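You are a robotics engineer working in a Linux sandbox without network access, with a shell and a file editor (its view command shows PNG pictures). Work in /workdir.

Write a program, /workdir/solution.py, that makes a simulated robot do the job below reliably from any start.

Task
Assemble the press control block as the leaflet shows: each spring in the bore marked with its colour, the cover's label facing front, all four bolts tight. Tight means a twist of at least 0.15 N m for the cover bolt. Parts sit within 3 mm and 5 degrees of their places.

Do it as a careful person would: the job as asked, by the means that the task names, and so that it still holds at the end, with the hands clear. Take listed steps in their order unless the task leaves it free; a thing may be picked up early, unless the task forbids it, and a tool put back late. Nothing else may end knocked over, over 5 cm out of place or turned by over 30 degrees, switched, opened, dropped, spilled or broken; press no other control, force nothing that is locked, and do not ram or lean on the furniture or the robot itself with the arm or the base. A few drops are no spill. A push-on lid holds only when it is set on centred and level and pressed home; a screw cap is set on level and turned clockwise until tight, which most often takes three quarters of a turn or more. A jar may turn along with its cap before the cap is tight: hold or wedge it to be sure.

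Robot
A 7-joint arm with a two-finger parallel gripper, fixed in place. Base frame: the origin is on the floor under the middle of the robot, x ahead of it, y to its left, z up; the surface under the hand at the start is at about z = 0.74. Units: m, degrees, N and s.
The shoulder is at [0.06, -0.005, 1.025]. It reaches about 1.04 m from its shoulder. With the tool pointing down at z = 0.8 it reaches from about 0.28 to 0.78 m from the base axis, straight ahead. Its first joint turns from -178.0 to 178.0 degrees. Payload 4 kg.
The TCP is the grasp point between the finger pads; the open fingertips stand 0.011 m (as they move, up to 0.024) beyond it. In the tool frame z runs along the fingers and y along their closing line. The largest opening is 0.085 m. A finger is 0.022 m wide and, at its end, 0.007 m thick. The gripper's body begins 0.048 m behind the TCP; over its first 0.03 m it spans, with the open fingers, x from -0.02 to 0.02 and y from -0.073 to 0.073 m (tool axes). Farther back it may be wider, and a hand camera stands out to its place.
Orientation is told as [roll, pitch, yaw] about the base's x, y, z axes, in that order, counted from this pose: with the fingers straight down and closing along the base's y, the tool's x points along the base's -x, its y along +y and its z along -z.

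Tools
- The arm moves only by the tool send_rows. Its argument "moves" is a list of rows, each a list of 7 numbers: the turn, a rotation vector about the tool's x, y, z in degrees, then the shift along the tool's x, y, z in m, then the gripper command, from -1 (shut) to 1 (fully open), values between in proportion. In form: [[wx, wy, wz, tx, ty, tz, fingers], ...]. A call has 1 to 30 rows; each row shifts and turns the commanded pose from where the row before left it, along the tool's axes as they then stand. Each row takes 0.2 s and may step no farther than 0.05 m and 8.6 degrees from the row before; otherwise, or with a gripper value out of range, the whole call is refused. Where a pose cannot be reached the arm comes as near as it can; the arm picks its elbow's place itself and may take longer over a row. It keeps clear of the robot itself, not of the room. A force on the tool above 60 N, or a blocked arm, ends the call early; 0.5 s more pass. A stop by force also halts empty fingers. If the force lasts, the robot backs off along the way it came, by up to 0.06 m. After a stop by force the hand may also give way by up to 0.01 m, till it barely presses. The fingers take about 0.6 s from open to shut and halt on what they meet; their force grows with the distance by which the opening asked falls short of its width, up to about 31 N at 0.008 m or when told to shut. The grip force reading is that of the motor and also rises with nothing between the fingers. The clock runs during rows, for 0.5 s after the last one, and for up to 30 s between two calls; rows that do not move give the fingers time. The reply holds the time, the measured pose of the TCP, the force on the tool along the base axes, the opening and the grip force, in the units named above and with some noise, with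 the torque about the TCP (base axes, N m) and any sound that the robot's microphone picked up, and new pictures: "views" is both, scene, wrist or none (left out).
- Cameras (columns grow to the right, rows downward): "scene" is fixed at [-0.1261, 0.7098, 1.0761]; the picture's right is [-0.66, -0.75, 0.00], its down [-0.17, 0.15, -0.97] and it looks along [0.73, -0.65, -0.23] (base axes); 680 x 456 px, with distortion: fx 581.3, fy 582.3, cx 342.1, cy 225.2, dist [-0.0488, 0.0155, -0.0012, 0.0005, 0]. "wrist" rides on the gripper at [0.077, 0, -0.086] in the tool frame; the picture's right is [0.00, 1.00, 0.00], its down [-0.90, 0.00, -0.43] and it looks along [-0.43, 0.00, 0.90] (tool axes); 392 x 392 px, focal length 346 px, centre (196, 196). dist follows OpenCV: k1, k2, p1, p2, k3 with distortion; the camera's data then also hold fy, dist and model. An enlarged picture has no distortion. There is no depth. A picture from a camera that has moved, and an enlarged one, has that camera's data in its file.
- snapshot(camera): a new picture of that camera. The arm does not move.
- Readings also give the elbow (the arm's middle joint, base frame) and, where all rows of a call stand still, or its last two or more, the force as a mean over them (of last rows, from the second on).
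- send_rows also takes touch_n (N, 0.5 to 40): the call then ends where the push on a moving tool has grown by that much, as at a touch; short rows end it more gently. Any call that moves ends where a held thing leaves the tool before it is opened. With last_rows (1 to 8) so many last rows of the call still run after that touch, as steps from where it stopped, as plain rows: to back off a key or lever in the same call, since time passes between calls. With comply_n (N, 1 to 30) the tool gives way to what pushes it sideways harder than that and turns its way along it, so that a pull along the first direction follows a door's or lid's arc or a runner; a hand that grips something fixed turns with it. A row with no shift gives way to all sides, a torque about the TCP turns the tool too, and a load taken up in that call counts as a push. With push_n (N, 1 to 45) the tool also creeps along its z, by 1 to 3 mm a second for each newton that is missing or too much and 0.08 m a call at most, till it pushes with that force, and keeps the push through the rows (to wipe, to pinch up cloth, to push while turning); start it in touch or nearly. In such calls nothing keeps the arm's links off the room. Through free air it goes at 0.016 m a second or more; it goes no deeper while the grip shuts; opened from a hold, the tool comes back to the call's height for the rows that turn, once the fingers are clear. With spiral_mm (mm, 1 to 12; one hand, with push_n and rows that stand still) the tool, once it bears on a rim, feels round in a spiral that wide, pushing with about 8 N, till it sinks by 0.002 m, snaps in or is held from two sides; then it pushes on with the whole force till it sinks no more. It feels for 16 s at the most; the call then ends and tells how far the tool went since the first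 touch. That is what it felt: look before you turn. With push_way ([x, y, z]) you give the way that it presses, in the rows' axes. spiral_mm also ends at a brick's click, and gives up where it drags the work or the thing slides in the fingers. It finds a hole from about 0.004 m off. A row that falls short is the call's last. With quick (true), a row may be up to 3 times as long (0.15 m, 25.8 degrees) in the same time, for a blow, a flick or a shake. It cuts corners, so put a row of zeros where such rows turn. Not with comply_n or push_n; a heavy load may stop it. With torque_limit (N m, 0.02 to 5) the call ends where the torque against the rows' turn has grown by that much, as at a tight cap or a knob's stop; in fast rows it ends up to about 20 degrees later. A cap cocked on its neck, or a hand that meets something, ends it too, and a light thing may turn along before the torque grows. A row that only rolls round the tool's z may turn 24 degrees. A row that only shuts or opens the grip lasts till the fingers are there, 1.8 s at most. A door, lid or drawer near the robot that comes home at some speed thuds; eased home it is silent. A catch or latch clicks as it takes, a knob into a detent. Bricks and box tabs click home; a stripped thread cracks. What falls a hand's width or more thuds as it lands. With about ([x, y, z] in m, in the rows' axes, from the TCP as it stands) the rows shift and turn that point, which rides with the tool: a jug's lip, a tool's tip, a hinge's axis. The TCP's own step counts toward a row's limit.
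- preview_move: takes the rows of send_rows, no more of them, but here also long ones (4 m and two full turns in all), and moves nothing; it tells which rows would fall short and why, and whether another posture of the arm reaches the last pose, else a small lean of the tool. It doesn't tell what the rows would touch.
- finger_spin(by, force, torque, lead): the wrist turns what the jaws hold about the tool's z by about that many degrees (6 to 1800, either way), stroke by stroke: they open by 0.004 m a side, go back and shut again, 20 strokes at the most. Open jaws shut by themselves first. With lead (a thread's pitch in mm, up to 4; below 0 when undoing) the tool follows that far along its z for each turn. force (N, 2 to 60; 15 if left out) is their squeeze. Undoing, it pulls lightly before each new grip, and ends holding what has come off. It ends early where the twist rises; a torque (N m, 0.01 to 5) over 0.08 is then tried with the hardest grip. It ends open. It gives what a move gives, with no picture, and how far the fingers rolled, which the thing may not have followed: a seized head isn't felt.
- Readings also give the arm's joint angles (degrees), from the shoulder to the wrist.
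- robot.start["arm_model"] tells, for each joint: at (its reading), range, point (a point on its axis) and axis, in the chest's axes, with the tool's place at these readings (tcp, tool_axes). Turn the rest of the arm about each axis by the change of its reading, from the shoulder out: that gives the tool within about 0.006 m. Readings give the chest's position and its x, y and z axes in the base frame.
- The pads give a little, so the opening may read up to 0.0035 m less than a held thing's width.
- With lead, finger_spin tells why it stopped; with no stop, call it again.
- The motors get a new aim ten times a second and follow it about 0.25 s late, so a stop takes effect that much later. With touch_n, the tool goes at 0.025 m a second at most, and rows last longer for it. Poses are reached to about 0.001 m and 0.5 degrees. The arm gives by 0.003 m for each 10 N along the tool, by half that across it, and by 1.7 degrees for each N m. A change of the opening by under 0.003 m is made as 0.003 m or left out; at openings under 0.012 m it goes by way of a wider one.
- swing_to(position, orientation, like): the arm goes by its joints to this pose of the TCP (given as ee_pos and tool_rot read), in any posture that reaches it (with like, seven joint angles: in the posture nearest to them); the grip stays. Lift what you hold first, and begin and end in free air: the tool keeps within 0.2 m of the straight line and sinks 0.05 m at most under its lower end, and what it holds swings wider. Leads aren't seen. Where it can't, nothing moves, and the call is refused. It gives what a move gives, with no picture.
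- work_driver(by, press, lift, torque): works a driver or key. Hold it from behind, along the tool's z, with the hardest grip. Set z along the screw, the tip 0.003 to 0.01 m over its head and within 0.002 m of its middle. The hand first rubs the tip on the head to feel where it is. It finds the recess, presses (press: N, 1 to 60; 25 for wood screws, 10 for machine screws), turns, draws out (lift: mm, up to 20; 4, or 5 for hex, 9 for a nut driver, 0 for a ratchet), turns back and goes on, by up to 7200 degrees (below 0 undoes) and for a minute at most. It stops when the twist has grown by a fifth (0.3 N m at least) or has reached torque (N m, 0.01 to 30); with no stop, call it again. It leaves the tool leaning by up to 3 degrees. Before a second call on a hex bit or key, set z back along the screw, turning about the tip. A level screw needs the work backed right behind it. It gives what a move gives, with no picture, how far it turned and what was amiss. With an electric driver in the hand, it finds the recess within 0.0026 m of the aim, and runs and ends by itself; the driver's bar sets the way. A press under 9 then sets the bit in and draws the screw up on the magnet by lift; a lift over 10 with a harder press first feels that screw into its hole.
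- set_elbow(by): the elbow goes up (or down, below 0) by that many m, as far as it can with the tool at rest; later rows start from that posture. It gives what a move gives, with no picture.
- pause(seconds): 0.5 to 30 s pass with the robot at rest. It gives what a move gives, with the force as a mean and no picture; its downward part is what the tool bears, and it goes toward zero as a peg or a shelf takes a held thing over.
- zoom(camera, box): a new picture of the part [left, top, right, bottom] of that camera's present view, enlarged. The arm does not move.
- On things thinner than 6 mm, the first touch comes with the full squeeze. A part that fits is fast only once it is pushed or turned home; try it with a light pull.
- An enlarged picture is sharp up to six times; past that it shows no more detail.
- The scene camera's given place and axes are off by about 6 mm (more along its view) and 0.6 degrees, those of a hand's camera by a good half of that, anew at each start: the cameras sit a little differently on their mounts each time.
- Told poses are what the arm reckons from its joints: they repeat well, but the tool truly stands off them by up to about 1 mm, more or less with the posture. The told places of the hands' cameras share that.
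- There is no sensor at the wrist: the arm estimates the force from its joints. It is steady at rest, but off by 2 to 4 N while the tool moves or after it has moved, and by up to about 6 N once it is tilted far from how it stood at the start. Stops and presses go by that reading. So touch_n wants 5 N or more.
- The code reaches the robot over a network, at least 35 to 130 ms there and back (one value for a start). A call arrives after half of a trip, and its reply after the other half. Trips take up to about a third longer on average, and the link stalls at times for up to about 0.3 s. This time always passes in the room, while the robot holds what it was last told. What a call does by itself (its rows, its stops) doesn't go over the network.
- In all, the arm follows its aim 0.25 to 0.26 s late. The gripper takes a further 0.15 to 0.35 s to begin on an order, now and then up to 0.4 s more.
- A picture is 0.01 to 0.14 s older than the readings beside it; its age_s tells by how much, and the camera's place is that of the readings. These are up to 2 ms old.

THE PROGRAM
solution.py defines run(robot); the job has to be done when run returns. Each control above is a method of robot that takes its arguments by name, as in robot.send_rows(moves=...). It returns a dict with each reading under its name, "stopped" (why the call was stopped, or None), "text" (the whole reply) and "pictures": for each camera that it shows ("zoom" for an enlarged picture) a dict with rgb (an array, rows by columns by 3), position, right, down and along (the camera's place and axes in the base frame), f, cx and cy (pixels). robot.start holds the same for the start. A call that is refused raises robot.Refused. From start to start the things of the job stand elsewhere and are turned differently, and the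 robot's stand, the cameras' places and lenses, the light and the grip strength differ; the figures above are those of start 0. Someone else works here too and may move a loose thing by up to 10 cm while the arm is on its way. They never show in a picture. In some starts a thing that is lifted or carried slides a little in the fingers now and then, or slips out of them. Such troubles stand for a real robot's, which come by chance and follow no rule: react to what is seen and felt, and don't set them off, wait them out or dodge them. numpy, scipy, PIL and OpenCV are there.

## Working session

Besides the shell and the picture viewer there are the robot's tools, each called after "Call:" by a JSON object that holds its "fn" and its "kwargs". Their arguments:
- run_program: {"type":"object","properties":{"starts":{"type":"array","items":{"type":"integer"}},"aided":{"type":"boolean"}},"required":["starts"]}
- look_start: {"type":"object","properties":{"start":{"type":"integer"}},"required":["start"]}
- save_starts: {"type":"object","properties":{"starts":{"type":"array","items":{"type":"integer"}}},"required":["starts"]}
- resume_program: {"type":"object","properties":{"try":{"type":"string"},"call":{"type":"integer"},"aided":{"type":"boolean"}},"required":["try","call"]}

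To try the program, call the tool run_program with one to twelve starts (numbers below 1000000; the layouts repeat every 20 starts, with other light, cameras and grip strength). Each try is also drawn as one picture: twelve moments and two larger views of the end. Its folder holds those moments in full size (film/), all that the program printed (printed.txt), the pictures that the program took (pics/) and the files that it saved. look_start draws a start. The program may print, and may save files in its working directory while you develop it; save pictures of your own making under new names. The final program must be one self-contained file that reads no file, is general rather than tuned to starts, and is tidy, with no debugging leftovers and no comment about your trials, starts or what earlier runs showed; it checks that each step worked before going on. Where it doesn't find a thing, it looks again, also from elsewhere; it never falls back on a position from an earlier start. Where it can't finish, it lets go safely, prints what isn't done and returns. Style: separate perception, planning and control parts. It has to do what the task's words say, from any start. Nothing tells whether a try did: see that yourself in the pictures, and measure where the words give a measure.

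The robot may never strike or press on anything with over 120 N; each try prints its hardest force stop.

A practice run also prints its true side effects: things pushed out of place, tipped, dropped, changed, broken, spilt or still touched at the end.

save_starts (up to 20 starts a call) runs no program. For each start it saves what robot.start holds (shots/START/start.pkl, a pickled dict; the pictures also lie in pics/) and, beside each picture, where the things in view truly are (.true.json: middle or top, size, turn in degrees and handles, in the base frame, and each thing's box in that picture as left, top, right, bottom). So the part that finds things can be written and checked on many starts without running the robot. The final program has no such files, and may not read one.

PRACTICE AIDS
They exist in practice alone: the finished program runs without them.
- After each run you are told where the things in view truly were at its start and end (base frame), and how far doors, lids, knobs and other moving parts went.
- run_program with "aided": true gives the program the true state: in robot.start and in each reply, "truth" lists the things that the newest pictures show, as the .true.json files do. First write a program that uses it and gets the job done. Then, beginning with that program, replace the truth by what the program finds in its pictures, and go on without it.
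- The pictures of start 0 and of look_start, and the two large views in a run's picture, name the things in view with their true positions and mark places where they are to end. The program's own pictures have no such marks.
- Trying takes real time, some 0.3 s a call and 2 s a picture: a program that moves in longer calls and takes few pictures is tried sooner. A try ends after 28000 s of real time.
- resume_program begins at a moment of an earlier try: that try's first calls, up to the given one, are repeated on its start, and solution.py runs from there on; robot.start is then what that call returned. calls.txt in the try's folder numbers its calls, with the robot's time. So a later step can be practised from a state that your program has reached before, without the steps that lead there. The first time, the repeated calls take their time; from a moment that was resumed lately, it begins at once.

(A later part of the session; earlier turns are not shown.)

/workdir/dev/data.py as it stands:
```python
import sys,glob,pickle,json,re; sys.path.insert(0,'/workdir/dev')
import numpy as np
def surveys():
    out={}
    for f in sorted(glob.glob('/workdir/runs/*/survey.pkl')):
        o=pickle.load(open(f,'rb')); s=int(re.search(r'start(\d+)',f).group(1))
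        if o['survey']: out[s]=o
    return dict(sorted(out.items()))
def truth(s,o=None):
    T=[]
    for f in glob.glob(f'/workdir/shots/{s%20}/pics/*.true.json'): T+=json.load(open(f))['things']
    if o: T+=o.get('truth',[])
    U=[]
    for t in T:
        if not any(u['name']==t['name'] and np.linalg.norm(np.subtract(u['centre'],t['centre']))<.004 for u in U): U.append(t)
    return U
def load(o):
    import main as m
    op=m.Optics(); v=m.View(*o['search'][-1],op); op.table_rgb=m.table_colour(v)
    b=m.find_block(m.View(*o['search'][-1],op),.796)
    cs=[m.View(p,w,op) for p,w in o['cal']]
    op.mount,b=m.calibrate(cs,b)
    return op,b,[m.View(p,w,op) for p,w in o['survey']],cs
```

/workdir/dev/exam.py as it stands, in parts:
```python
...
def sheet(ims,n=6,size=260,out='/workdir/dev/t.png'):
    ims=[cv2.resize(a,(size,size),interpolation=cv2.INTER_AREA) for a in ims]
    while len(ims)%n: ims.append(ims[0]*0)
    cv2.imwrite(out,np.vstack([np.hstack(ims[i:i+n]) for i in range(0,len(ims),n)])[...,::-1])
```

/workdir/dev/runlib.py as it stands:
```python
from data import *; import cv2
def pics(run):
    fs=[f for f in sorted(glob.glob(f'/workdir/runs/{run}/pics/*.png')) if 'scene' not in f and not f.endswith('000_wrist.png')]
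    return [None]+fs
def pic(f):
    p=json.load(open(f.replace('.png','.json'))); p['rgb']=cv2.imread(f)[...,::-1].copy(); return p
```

```bash
cd /workdir; grep -E "spin|PRINT|STOP|EXAM|righting|set down|cover|grip|label|elbow|swing|SEAT bolt" runs/024_start5/trace.txt | cut -c1-200 | head -120
```

```text
205 p37 elbow q=[-39.6, 46.0, -48.0, 82.3, 1.5, 61.7, 86.6] to=[-24.8, 38.4, -18.7, 83.1, -21.5, 64.6, 104.7] 
231 p40 STOP send_rows stopped in row 8: the held thing left the tool; the commanded pose is now the measured one [0.5729, 0.1777, 0.8759] 0.0
232 p41 PRINT green spring: it slipped out of the fingers
279 p57 EXAM green spring views=3.0 near=[573.68, 215.19, 745.73] mid=[586.45, 218.02, 745.73] tilt=90.0 az=-164.3 TRUE [0.587, 0.218, 0.746] tilt=90 yaw=-74.0
279 p57 righting lean=0.0 roll=77.12 width=38.91 down=0.0 to=[498.8, 281.61, 762.34] 
299 p57 set down short=0.0 
313 p59 elbow q=[109.9, 53.4, 59.4, 128.8, 58.4, 5.6, -135.5] to=[83.9, 39.4, 19.0, 128.0, 88.6, 36.6, -161.6] 
314 p60 EXAM green spring views=3.0 near=[491.22, 276.75, 745.73] mid=[492.42, 276.76, 745.73] tilt=90.0 az=-51.16 TRUE [0.493, 0.277, 0.746] tilt=90 yaw=-142.0
314 p60 righting lean=-20.0 roll=95.87 width=12.0 down=70.0 to=[476.08, 314.94, 761.84] 
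325 p60 elbow q=[15.1, 57.2, -55.6, 89.3, 65.9, 77.1, 39.7] to=[33.4, 45.0, -18.9, 90.1, 40.3, 57.3, 56.0] 
346 p60 elbow q=[103.5, 91.6, 78.6, 84.2, -17.1, 59.8, -92.1] to=[72.7, 65.1, 7.7, 82.5, 56.8, 79.5, -147.1] 
351 p60 set down short=0.0 
362 p63 EXAM green spring views=3.0 near=[491.24, 300.75, 758.73] mid=[492.16, 301.06, 758.73] tilt=0.0 az=0.0 TRUE [0.493, 0.301, 0.759] tilt=180 yaw=86.0
368 p63 elbow q=[9.2, 51.8, -47.0, 86.0, 41.3, 60.3, -31.3] to=[26.9, 43.1, -13.3, 86.8, 11.7, 51.3, -9.1] 
516 p79 STOP send_rows stopped in row 13: the held thing left the tool; the commanded pose is now the measured one [0.5972, -0.0037, 0.8881] 0.0
516 p79 PRINT dowel 2: it slipped out of the fingers
570 p94 elbow q=[75.5, 56.6, 63.6, 126.8, -8.3, 3.6, -68.2] to=[46.4, 39.6, 17.2, 125.7, 88.0, 37.0, -158.6] 
571 p95 EXAM dowel views=3.0 near=[587.07, -17.31, 744.73] mid=[578.78, -18.97, 744.73] tilt=90.0 az=-170.28 TRUE [0.579, -0.019, 0.745] tilt=90 yaw=-80.0
571 p95 righting lean=0.0 roll=77.35 width=30.03 down=0.0 to=[520.72, -132.89, 764.23] 
591 p95 set down short=0.0 
604 p97 elbow q=[68.1, 55.1, 63.4, 134.2, 43.3, 2.8, -123.2] to=[34.8, 38.0, 12.1, 133.0, 89.1, 42.1, -167.2] 
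605 p98 EXAM dowel views=3.0 near=[514.95, -131.23, 744.73] mid=[513.25, -130.81, 744.73] tilt=90.0 az=74.09 TRUE [0.514, -0.131, 0.745] tilt=90 yaw=-16.0
605 p98 righting lean=-20.0 roll=88.94 width=10.0 down=70.0 to=[504.44, -150.92, 761.86] 
629 p98 elbow q=[-88.4, 110.1, -98.7, 89.9, 45.5, 68.4, 72.1] to=[-71.2, 68.1, -30.8, 90.6, -37.5, 65.0, 140.2] 
634 p98 set down short=0.0 
648 p100 elbow q=[-97.7, 54.6, -58.8, 131.3, -54.7, 6.1, 136.0] to=[-59.4, 36.0, -1.5, 132.6, -87.7, 48.6, 164.9] 
649 p101 EXAM dowel views=3.0 near=[514.95, -131.23, 754.73] mid=[515.24, -131.52, 754.73] tilt=0.0 az=0.0 TRUE [0.516, -0.132, 0.755] tilt=0 yaw=-121.0
656 p101 elbow q=[13.4, 43.9, 47.7, 99.6, -38.9, 54.2, 34.0] to=[-7.5, 37.0, 13.3, 98.8, -11.1, 45.3, 10.0] 
687 p105 cover share=1.0 moved=[-1.65, 0.2, -0.11] yaw=-0.57 
687 p105 label evidence=0.31 
690 p106 cover share=0.96 moved=[-0.25, 0.09, -0.31] yaw=0.11 
701 p107 HAND cover top=[600.62, 99.11, 864.42] heading=269.94 TRUE d=[0.1, 0.4, -0.4] tilt=0 yaw=-90.0
701 p107 grip share=0.92 shift=[0.07, 0.09, -0.45] tilt=0.04 
701 p107 PRINT cover: the block is not where it was
709 p107 set down short=0.0 
752 p121 cover share=1.0 moved=[-1.75, 0.34, -0.37] yaw=-0.54 
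752 p121 label evidence=0.31 
755 p122 cover share=0.97 moved=[0.09, -0.04, 0.21] yaw=0.04 
767 p123 HAND cover top=[599.97, 100.51, 863.72] heading=269.92 TRUE d=[0.5, 1.0, 0.3] tilt=0 yaw=-90.0
767 p123 grip share=0.82 shift=[0.16, -0.28, 0.54] tilt=-1.06 
767 p123 PRINT cover: the block is not where it was
776 p123 set down short=5.0 
818 p137 cover share=0.99 moved=[-1.82, 0.54, -0.17] yaw=-0.57 
818 p137 label evidence=0.32 
822 p138 cover share=0.96 moved=[0.02, -0.06, -0.57] yaw=0.05 
830 p139 HAND cover top=[599.13, 100.59, 863.47] heading=269.97 TRUE d=[0.6, 0.9, 0.5] tilt=0 yaw=-90.0
830 p139 grip share=0.8 shift=[0.78, 0.38, 1.26] tilt=-1.17 
830 p139 PRINT cover: the block is not where it was
838 p139 set down short=0.0 
882 p153 cover share=1.0 moved=[-1.72, 0.59, -0.37] yaw=-0.63 
882 p153 label evidence=0.31 
885 p154 cover share=0.94 moved=[0.07, -0.02, 0.2] yaw=0.08 
899 p155 HAND cover top=[599.72, 100.25, 864.02] heading=269.91 TRUE d=[0.2, 0.3, -7.0] tilt=0 yaw=-90.0
899 p155 grip share=0.98 shift=[0.46, -0.0, -7.1] tilt=0.16 
906 p155 cover on short=0.0 force=[-0.5, 0.8, -3.7] 
908 p156 cover share=0.96 moved=[0.62, -0.07, -0.39] yaw=-0.09 
937 p159 SEAT bolt top=[597.73, 182.6, 840.73] TRUE d=[27.3, -392.6, -43.2] tilt=0 yaw=-90.0
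966 p162 SEAT bolt top=[561.54, 18.41, 840.73] TRUE d=[0.5, -0.4, -0.2] tilt=0 yaw=-110.0
997 p165 SEAT bolt top=[561.82, 182.84, 840.73] TRUE d=[0.2, -0.8, -0.2] tilt=0 yaw=68.0
1014 p166 STOP send_rows stopped in row 4: the held thing left the tool; the commanded pose is now the measured one [0.6254, -0.1988, 0.8818] 0.0
1014 p166 PRINT bolt 4: it slipped out of the fingers
1024 p167 cover share=0.81 moved=[4.24, -0.14, -1.14] yaw=0.06 
1064 p182 EXAM bolt views=3.0 near=[651.27, -138.57, 743.73] mid=[646.68, -159.43, 745.2] tilt=86.82 az=78.55 TRUE [0.649, -0.159, 0.745] tilt=86 yaw=164.0
1064 p182 righting lean=0.0 roll=12.85 width=54.0 down=0.0 to=[518.66, -137.28, 759.5] 
1086 p182 set down short=0.0 
1100 p184 elbow q=[68.7, 56.2, 65.1, 134.1, 7.6, 2.2, -87.7] to=[41.3, 38.9, 21.3, 133.0, 88.2, 36.4, -166.5] 
1101 p185 EXAM bolt views=3.0 near=[516.23, -131.79, 745.2] mid=[516.47, -133.16, 745.2] tilt=86.82 az=12.6 TRUE [0.517, -0.134, 0.745] tilt=86 yaw=98.0
1101 p185 righting lean=-20.0 roll=27.38 width=13.0 down=66.82 to=[506.68, -149.66, 794.05] 
1110 p185 elbow q=[-30.1, 60.0, -44.2, 69.5, 40.0, 85.9, -2.4] to=[-13.3, 52.3, -6.1, 70.5, 12.0, 76.6, 16.7] 
1124 p185 elbow q=[-84.9, 78.6, -64.6, 91.7, -0.4, 54.8, 105.4] to=[-60.5, 57.7, -14.0, 92.9, -50.1, 73.4, 146.4] 
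1127 p185 set down short=0.0 
1139 p185 elbow q=[49.6, 40.8, 75.0, 118.7, -42.6, 33.9, -9.3] to=[27.2, 24.8, 35.5, 118.1, 13.2, 25.9, -63.0] 
1145 p188 EXAM bolt views=3.0 near=[516.23, -131.79, 766.23] mid=[516.21, -131.03, 766.23] tilt=0.0 az=0.0 TRUE [0.517, -0.131, 0.766] tilt=0 yaw=106.0
1176 p191 SEAT bolt top=[597.36, 18.45, 840.73] TRUE d=[0.6, -0.4, -0.2] tilt=0 yaw=35.0
1182 p192 SEAT bolt top=[596.48, 182.44, 835.73] TRUE d=[-34.5, -0.4, 4.8] tilt=0 yaw=68.0
1261 p192 spin None by=800.0 at=[596.93, 182.47, 852.25] q7=-64.6 
1327 p192 spin None by=800.0 at=[597.13, 182.77, 852.25] q7=-81.9 
1358 p192 STOP finger_spin the twist at the wrist rose to the torque asked for [0.5979, 0.1826, 0.8552] 0.0192
1358 p192 spin the twist at the wrist rose to the torque asked for by=800.0 at=[597.03, 182.87, 855.25] q7=-74.2 
1368 p192 spin None by=60.0 at=[597.03, 182.27, 853.65] q7=-125.6 
1370 p193 SEAT bolt top=[597.3, 182.36, 835.73] TRUE d=[-35.3, -0.4, 4.8] tilt=0 yaw=68.0
1376 p194 SEAT bolt top=[561.36, 18.25, 835.73] TRUE d=[0.6, -0.3, 4.8] tilt=0 yaw=-110.0
1448 p194 spin None by=800.0 at=[560.88, 18.21, 852.2] q7=-66.2 
1507 p194 STOP finger_spin it turns too hard, or the strokes slip, at about 0.14 N m [0.562, 0.0188, 0.8522] 0.0196
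1507 p194 spin it turns too hard, or the strokes slip, at about 0.14 N m by=800.0 at=[561.18, 19.01, 852.2] q7=-112.8 
1571 p194 spin None by=800.0 at=[560.98, 18.81, 855.8] q7=22.5 
1611 p194 STOP finger_spin the twist at the wrist rose to the torque asked for [0.5618, 0.0184, 0.8555] 0.0188
1611 p194 spin the twist at the wrist rose to the torque asked for by=800.0 at=[560.98, 18.61, 855.5] q7=-30.5 
1621 p194 spin None by=60.0 at=[561.18, 17.81, 853.4] q7=-80.0 
1622 p195 SEAT bolt top=[561.45, 18.48, 835.73] TRUE d=[0.6, -0.5, -0.2] tilt=0 yaw=-123.0
1629 p196 SEAT bolt top=[560.48, 182.25, 835.73] TRUE d=[1.5, -0.3, 4.8] tilt=0 yaw=68.0
1698 p196 spin None by=800.0 at=[560.95, 182.56, 852.09] q7=-152.3 
1768 p196 STOP finger_spin the twist at the wrist rose to the torque asked for [0.5613, 0.1822, 0.8522] 0.0196
1768 p196 spin the twist at the wrist rose to the torque asked for by=800.0 at=[560.45, 182.36, 852.19] q7=-150.9 
1782 p196 spin None by=60.0 at=[561.65, 182.56, 853.69] q7=-163.5 
1784 p197 SEAT bolt top=[561.36, 182.66, 835.73] TRUE d=[0.6, -0.7, -0.2] tilt=0 yaw=49.0
1784 p197 PRINT tightening bolt 3: its head is not down on the cover
1793 p198 cover share=0.72 moved=[3.93, -0.06, -0.4] yaw=0.06 
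1828 p211 SEAT bolt top=[560.33, 182.4, 835.73] TRUE d=[1.7, -0.4, -0.2] tilt=0 yaw=49.0
1912 p211 STOP finger_spin it turns too hard, or the strokes slip, at about 0.19 N m [0.5615, 0.1827, 0.8562] 0.0188
1912 p211 spin it turns too hard, or the strokes slip, at about 0.19 N m by=800.0 at=[560.66, 182.79, 856.17] q7=-67.3 
1942 p211 STOP finger_spin the twist at the wrist rose to the torque asked for [0.562, 0.1825, 0.8552] 0.0213
1942 p211 spin the twist at the wrist rose to the torque asked for by=800.0 at=[561.16, 182.59, 855.17] q7=-57.7 
1952 p211 spin None by=60.0 at=[560.46, 183.49, 853.67] q7=-107.6 
1954 p212 SEAT bolt top=[561.34, 182.7, 835.73] TRUE d=[0.7, -0.7, -0.2] tilt=0 yaw=47.0
1960 p213 SEAT bolt top=[596.9, 18.52, 835.73] TRUE d=[1.1, -0.5, 4.8] tilt=0 yaw=35.0
2017 p213 STOP finger_spin it turns too hard, or the strokes slip, at about 0.09 N m [0.5976, 0.0182, 0.8521] 0.0199
2017 p213 spin it turns too hard, or the strokes slip, at about 0.09 N m by=800.0 at=[596.81, 18.31, 852.06] q7=-141.0 
2085 p213 spin None by=800.0 at=[596.91, 18.81, 852.06] q7=-56.8 
2162 p213 spin None by=800.0 at=[597.21, 18.81, 856.16] q7=-123.9 
2223 p213 STOP finger_spin the twist at the wrist rose to the torque asked for [0.5977, 0.0183, 0.8552] 0.0196
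2223 p213 spin the twist at the wrist rose to the torque asked for by=800.0 at=[596.91, 18.41, 855.16] q7=-126.7 
2239 p213 spin None by=60.0 at=[596.91, 18.31, 854.56] q7=-126.0 
2241 p214 SEAT bolt top=[597.03, 18.48, 835.73] TRUE d=[1.0, -0.5, -0.2] tilt=0 yaw=18.0
2243 p214 PRINT The block is assembled.
```

```bash
cd /workdir && grep -E "spin" runs/024_start4/trace.txt | cut -c1-200;  grep -E -B3 -A3 "PRINT" runs/024_start14/trace.txt | cut -c1-190 | head -50
```

```text
655 p75 spin None by=800.0 at=[648.47, 181.83, 851.4] q7=-72.5 
734 p75 spin None by=800.0 at=[648.17, 181.63, 851.7] q7=-95.4 
757 p75 STOP finger_spin the twist at the wrist rose to the torque asked for [0.6485, 0.1816, 0.8544] 0.0185
757 p75 spin the twist at the wrist rose to the torque asked for by=800.0 at=[648.07, 181.33, 854.4] q7=-5.7 
766 p75 spin None by=60.0 at=[647.97, 181.63, 853.6] q7=-58.4 
845 p77 spin None by=800.0 at=[611.6, 16.95, 851.69] q7=-98.9 
923 p77 STOP finger_spin the twist at the wrist rose to the torque asked for [0.6128, 0.0175, 0.8518] 0.0199
923 p77 spin the twist at the wrist rose to the torque asked for by=800.0 at=[612.4, 17.25, 851.79] q7=-3.3 
939 p77 spin None by=60.0 at=[612.2, 17.35, 853.89] q7=-30.6 
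1019 p79 spin None by=800.0 at=[612.13, 181.24, 851.57] q7=-147.9 
1084 p79 STOP finger_spin the twist at the wrist rose to the torque asked for [0.6132, 0.1812, 0.8514] 0.0199
1084 p79 spin the twist at the wrist rose to the torque asked for by=800.0 at=[612.83, 180.94, 851.37] q7=-57.2 
1100 p79 spin None by=60.0 at=[612.63, 180.74, 854.47] q7=-82.3 
1179 p81 spin None by=800.0 at=[648.08, 16.74, 851.58] q7=-69.9 
1247 p81 STOP finger_spin the twist at the wrist rose to the torque asked for [0.6484, 0.017, 0.8518] 0.0199
1247 p81 spin the twist at the wrist rose to the torque asked for by=800.0 at=[647.98, 16.74, 851.68] q7=-79.9 
1266 p81 spin None by=60.0 at=[647.68, 16.74, 853.98] q7=-105.5 
88 p25 plan cage in the red bore lean=0.0 roll=0.0 top=[688.76, 149.31, 794.22] 
97 p25 took width=31.2 short=0.0 
98 p25 STOP send_rows stopped in row 4: the held thing left the tool; the commanded pose is now the measured one [0.6842, 0.1502, 0.8732] 0.0
98 p25 PRINT cage in the red bore: it slipped out of the fingers
104 p26 block moved=[-0.43, -0.43, 0.0] yaw=0.08 
130 p38 stock 14 [] 
130 p38 lead cage best=0.57 at=[721.73, 97.98, 755.72] 
--
376 p66 HAND green spring top=[579.56, 205.5, 870.28] heading=271.54 TRUE d=[4.5, 0.3, 1.7] tilt=22 yaw=-38.0
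376 p66 marks n=1.0 shift=[-0.05, 0.21, 0.0] 
382 p66 insert short=20.89 entry=1.54 drop=7.57 force=[0.2, 1.3, -0.6] 
383 p66 PRINT green spring: it does not go into its hole
392 p66 set down short=9.96 
402 p67 block moved=[-0.48, -0.36, 0.0] yaw=0.0 
426 p79 stock 9 [] 
--
447 p82 flat green spring score=0.78 level=740.22 
447 p82 EXAM green spring views=3.0 near=[642.85, 388.59, 746.22] mid=[654.38, 395.27, 746.22] tilt=90.0 az=31.07 TRUE [0.654, 0.396, 0.746] tilt=90 yaw=-61.0
447 p82 righting lean=0.0 roll=2.58 width=12.0 down=-0.0 to=[484.73, 352.76, 768.42] 
458 p82 PRINT green spring: the fingers did not close on it
467 p82 elbow q=[75.1, 23.1, 81.6, 101.0, -36.3, 57.7, 33.5] to=[59.2, 12.9, 52.4, 100.5, -17.1, 50.3, 15.9] 
468 p83 block moved=[-0.07, -0.22, 0.0] yaw=-0.08 
494 p95 stock 9 [] 
--
768 p125 elbow q=[39.2, 48.5, 47.2, 77.6, -36.3, 69.3, -78.5] to=[23.3, 42.8, 15.1, 76.4, -11.6, 62.3, -96.1] 
769 p126 HAND cover top=[600.78, 149.7, 864.49] heading=90.38 TRUE d=[1.3, -0.2, -0.5] tilt=0 yaw=-90.0
769 p126 grip share=0.91 shift=[-0.27, 0.0, -0.72] tilt=-0.45 
769 p126 PRINT cover: the block is not where it was
777 p126 set down short=0.0 
788 p127 block moved=[0.25, -0.42, 0.0] yaw=-0.03 
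814 p139 stock 4 [] 
--
835 p141 took width=55.9 short=0.0 
838 p142 HAND cover top=[600.68, 148.97, 864.6] heading=90.35 TRUE d=[1.0, -0.3, 0.4] tilt=0 yaw=-90.0
838 p142 grip share=0.91 shift=[-0.03, 0.14, 0.0] tilt=-0.16 
838 p142 PRINT cover: the block is not where it was
847 p142 set down short=3.61 
860 p143 block moved=[-0.03, -0.3, 0.0] yaw=0.03 
885 p155 stock 4 [] 
--
907 p157 took width=55.9 short=0.0 
912 p158 HAND cover top=[600.27, 150.77, 863.27] heading=90.37 TRUE d=[0.2, 0.3, -0.3] tilt=0 yaw=-90.0
912 p158 grip share=0.78 shift=[-0.53, -0.02, 0.11] tilt=-0.16 
912 p158 PRINT cover: the block is not where it was
918 p158 set down short=0.0 
930 p159 block moved=[-0.03, -0.03, 0.0] yaw=-0.02 
956 p171 stock 4 [] 
--
982 p173 elbow q=[39.4, 48.9, 47.3, 77.2, -36.1, 69.3, -79.0] to=[22.8, 42.9, 14.2, 76.2, -10.7, 62.3, -96.9] 
984 p174 HAND cover top=[600.36, 148.98, 864.59] heading=90.36 TRUE d=[2.0, 0.3, 0.4] tilt=0 yaw=-90.0
```

```bash
cd /workdir && awk '$1>=300 && $1<=600' runs/024_start14/trace.txt | grep -v -E "standing|marks|elbow" | cut -c1-170; grep -E "^178[24] " runs/024_start5/trace.txt | cut -c1-150; cd dev; python3 -c "
from runlib import *; from exam import sheet
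A=pics('024_start5'); B=pics('024_start14'); C=pics('024_start9')
sheet([pic(f)['rgb'] for f in (A[107],A[155],B[126],A[197],A[195],B[61])],3,500)"
```

```text
300 p57 locate poppet share=0.74 moved=[1.18, 1.03, 0.0] painted=1.0 
300 p57 plan poppet in the blue bore lean=37.0 roll=0.0 top=[745.56, 553.81, 794.22] 
308 p57 took width=17.5 short=0.0 
315 p58 HAND poppet top=[580.02, 93.46, 886.27] heading=270.17 TRUE d=[0.5, -0.0, -0.3] tilt=1 yaw=170.0
322 p58 insert short=0.0 entry=31.37 drop=14.14 force=[0.8, -1.6, -1.0] 
325 p59 seated poppet share=0.73 shift=[-0.78, -0.44, 0.84] 
325 p59 SEAT poppet top=[580.41, 93.01, 814.22] TRUE d=[-0.4, -0.0, -0.2] tilt=0 yaw=163.0
330 p60 locate green spring share=0.71 moved=[1.4, 0.49, 0.0] painted=1.0 
330 p60 plan green spring lean=0.0 roll=0.0 top=[606.21, 334.86, 785.22] 
338 p60 took width=12.0 short=0.0 
342 p61 HAND green spring top=[579.65, 204.47, 869.63] heading=271.53 TRUE d=[0.5, 0.3, -0.6] tilt=1 yaw=-30.0
346 p61 insert short=22.24 entry=0.18 drop=7.57 force=[-0.3, 0.9, -1.2] 
348 p62 HAND green spring top=[579.71, 204.93, 870.74] heading=271.56 TRUE d=[0.9, 0.3, -0.7] tilt=4 yaw=-30.0
353 p62 insert short=22.15 entry=0.27 drop=7.57 force=[-0.6, 1.0, -1.7] 
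355 p63 HAND green spring top=[580.26, 205.03, 870.02] heading=271.56 TRUE d=[2.1, 0.7, -0.0] tilt=6 yaw=-31.0
360 p63 insert short=22.13 entry=0.3 drop=7.57 force=[0.6, -1.1, 0.5] 
362 p64 HAND green spring top=[579.49, 205.61, 869.18] heading=271.55 TRUE d=[1.6, 0.5, -0.2] tilt=7 yaw=-30.0
368 p64 insert short=20.79 entry=1.64 drop=7.57 force=[1.2, 1.5, -1.3] 
370 p65 HAND green spring top=[579.95, 205.31, 869.94] heading=271.55 TRUE d=[3.3, -0.0, 1.1] tilt=15 yaw=-33.0
375 p65 insert short=21.05 entry=1.38 drop=7.57 force=[0.4, 0.8, 1.5] 
376 p66 HAND green spring top=[579.56, 205.5, 870.28] heading=271.54 TRUE d=[4.5, 0.3, 1.7] tilt=22 yaw=-38.0
382 p66 insert short=20.89 entry=1.54 drop=7.57 force=[0.2, 1.3, -0.6] 
383 p66 PRINT green spring: it does not go into its hole
392 p66 set down short=9.96 
402 p67 block moved=[-0.48, -0.36, 0.0] yaw=0.0 
426 p79 stock 9 [] 
426 p79 lead green spring best=0.6 at=[642.85, 388.59, 746.22] 
426 p79 lead green spring best=0.42 at=[560.31, 207.92, 834.22] 
426 p79 lead green spring best=0.3 at=[669.74, 402.3, 746.22] 
447 p82 free green spring score=0.79 tilt=88.78 mid=[654.41, 395.32, 745.77] 
447 p82 flat green spring score=0.78 level=740.22 
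447 p82 EXAM green spring views=3.0 near=[642.85, 388.59, 746.22] mid=[654.38, 395.27, 746.22] tilt=90.0 az=31.07 TRUE [0.654, 0.396, 0.746] tilt=90 yaw=-61.0
447 p82 righting lean=0.0 roll=2.58 width=12.0 down=-0.0 to=[484.73, 352.76, 768.42] 
458 p82 PRINT green spring: the fingers did not close on it
468 p83 block moved=[-0.07, -0.22, 0.0] yaw=-0.08 
494 p95 stock 9 [] 
494 p95 lead green spring best=0.63 at=[720.78, 441.29, 746.22] 
494 p95 lead green spring best=0.42 at=[560.32, 207.72, 834.22] 
494 p95 lead green spring best=0.29 at=[747.69, 454.97, 746.22] 
512 p98 free green spring score=0.75 tilt=88.39 mid=[733.1, 448.02, 746.17] 
512 p98 flat green spring score=0.75 level=740.22 
512 p98 EXAM green spring views=3.0 near=[720.78, 441.29, 746.22] mid=[733.04, 447.95, 746.22] tilt=90.0 az=31.14 TRUE [0.732, 0.449, 0.746] tilt=90 yaw=119.0
512 p98 righting lean=30.0 roll=2.52 width=12.0 down=30.0 to=[485.67, 349.36, 768.24] 
523 p98 took width=11.5 short=0.0 
535 p98 set down short=0.0 
544 p101 free green spring score=0.75 tilt=83.4 mid=[489.06, 348.73, 747.38] 
544 p101 flat green spring score=0.73 level=740.22 
544 p101 EXAM green spring views=3.0 near=[490.39, 348.26, 746.22] mid=[488.93, 348.69, 746.22] tilt=90.0 az=-11.57 TRUE [0.489, 0.35, 0.746] tilt=90 yaw=77.0
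544 p101 righting lean=-20.0 roll=50.43 width=12.0 down=70.0 to=[474.25, 361.34, 762.32] 
555 p101 took width=11.5 short=0.0 
565 p101 set down short=0.0 
577 p104 EXAM green spring views=3.0 near=[490.39, 348.26, 759.22] mid=[490.32, 347.92, 759.22] tilt=0.0 az=0.0 TRUE [0.49, 0.349, 0.759] tilt=180 yaw=126.0
581 p105 locate green spring share=0.85 moved=[0.35, 0.44, 0.0] painted=1.0 
581 p105 plan green spring lean=0.0 roll=0.0 top=[490.67, 348.36, 778.22] 
586 p105 took width=12.0 short=0.0 
593 p106 HAND green spring top=[578.73, 204.42, 870.17] heading=271.53 TRUE d=[0.4, 0.3, -0.2] tilt=179 yaw=178.0
596 p106 insert short=22.18 entry=0.25 drop=7.57 force=[1.4, 1.4, -0.8] 
598 p107 HAND green spring top=[580.1, 205.4, 870.13] heading=271.57 TRUE d=[0.4, -0.1, -0.1] tilt=179 yaw=178.0
1782 p196 spin None by=60.0 at=[561.65, 182.56, 853.69] q7=-163.5 
1784 p197 seated bolt share=0.75 shift=[-1.69, -0.31, 2.92] 
1784 p197 SEAT bolt top=[561.36, 182.66, 835.73] TRUE d=[0.6, -0.7, -0.2] tilt=0 yaw=49.0
1784 p197 PRINT tightening bolt 3: its head is not down on the cover
```

View /workdir/dev/t.png

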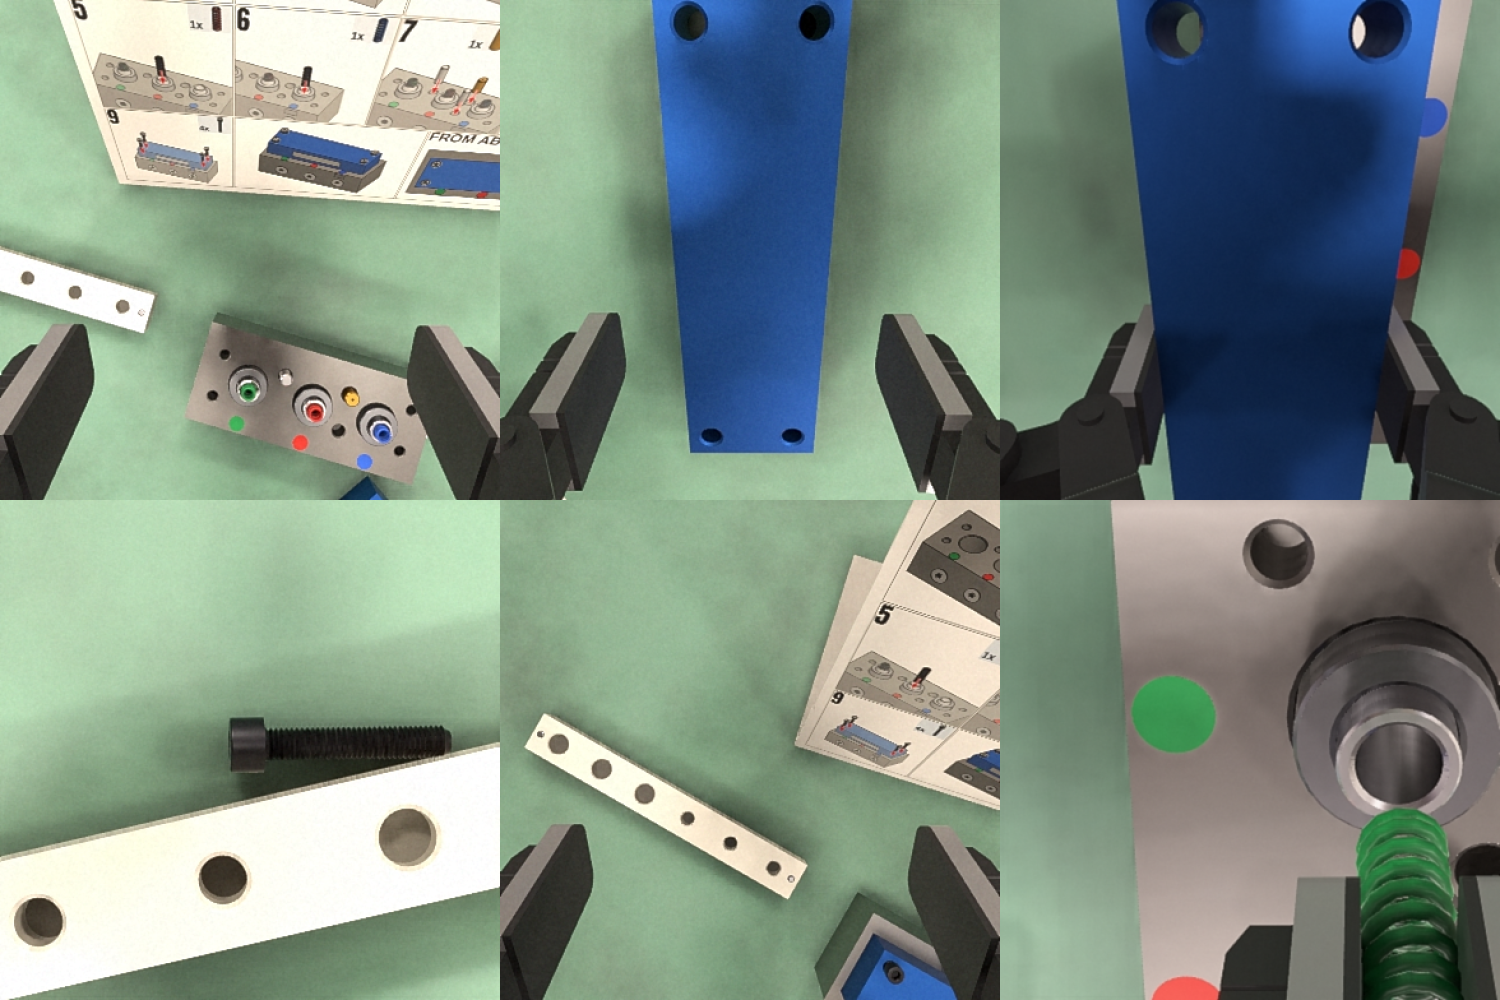

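```bash
cd /workdir; ls; wc -l src/*.py; ls dev; ls -d tries/* 2>/dev/null | tail -20
```

```text
dev
pics
runs
shots
solution.py
src
start0
trace.txt
   332 src/a_model.py
   244 src/b_view.py
    96 src/c_block.py
   265 src/d_survey.py
   107 src/e_close.py
   161 src/e_stray.py
    86 src/f_reach.py
   409 src/g_plan.py
   165 src/h_arm.py
   444 src/i_job.py
  2309 total
benches.pkl
build.py
check_close.py
check_exam.py
check_plan.py
check_right.py
check_survey.py
data.py
dbg1.py
dbg2.py
dbg3.py
dbg4.py
exam.py
fuse.py
geo1.py
h_collect.py
h_debug.py
h_drop.py
h_gauge.py
h_lay.py
h_stats.py
main.py
mk_benches.py
prof.py
r0.txt
r1.txt
rect.npy
rings.py
runlib.py
sheet.py
sheet0.png
sheet1.png
sheet2.png
sheet3.png
sheetw.png
src_v1
survey_x.py
t.png
t2.png
t_rings.png
tiles.py
xlib.py
```

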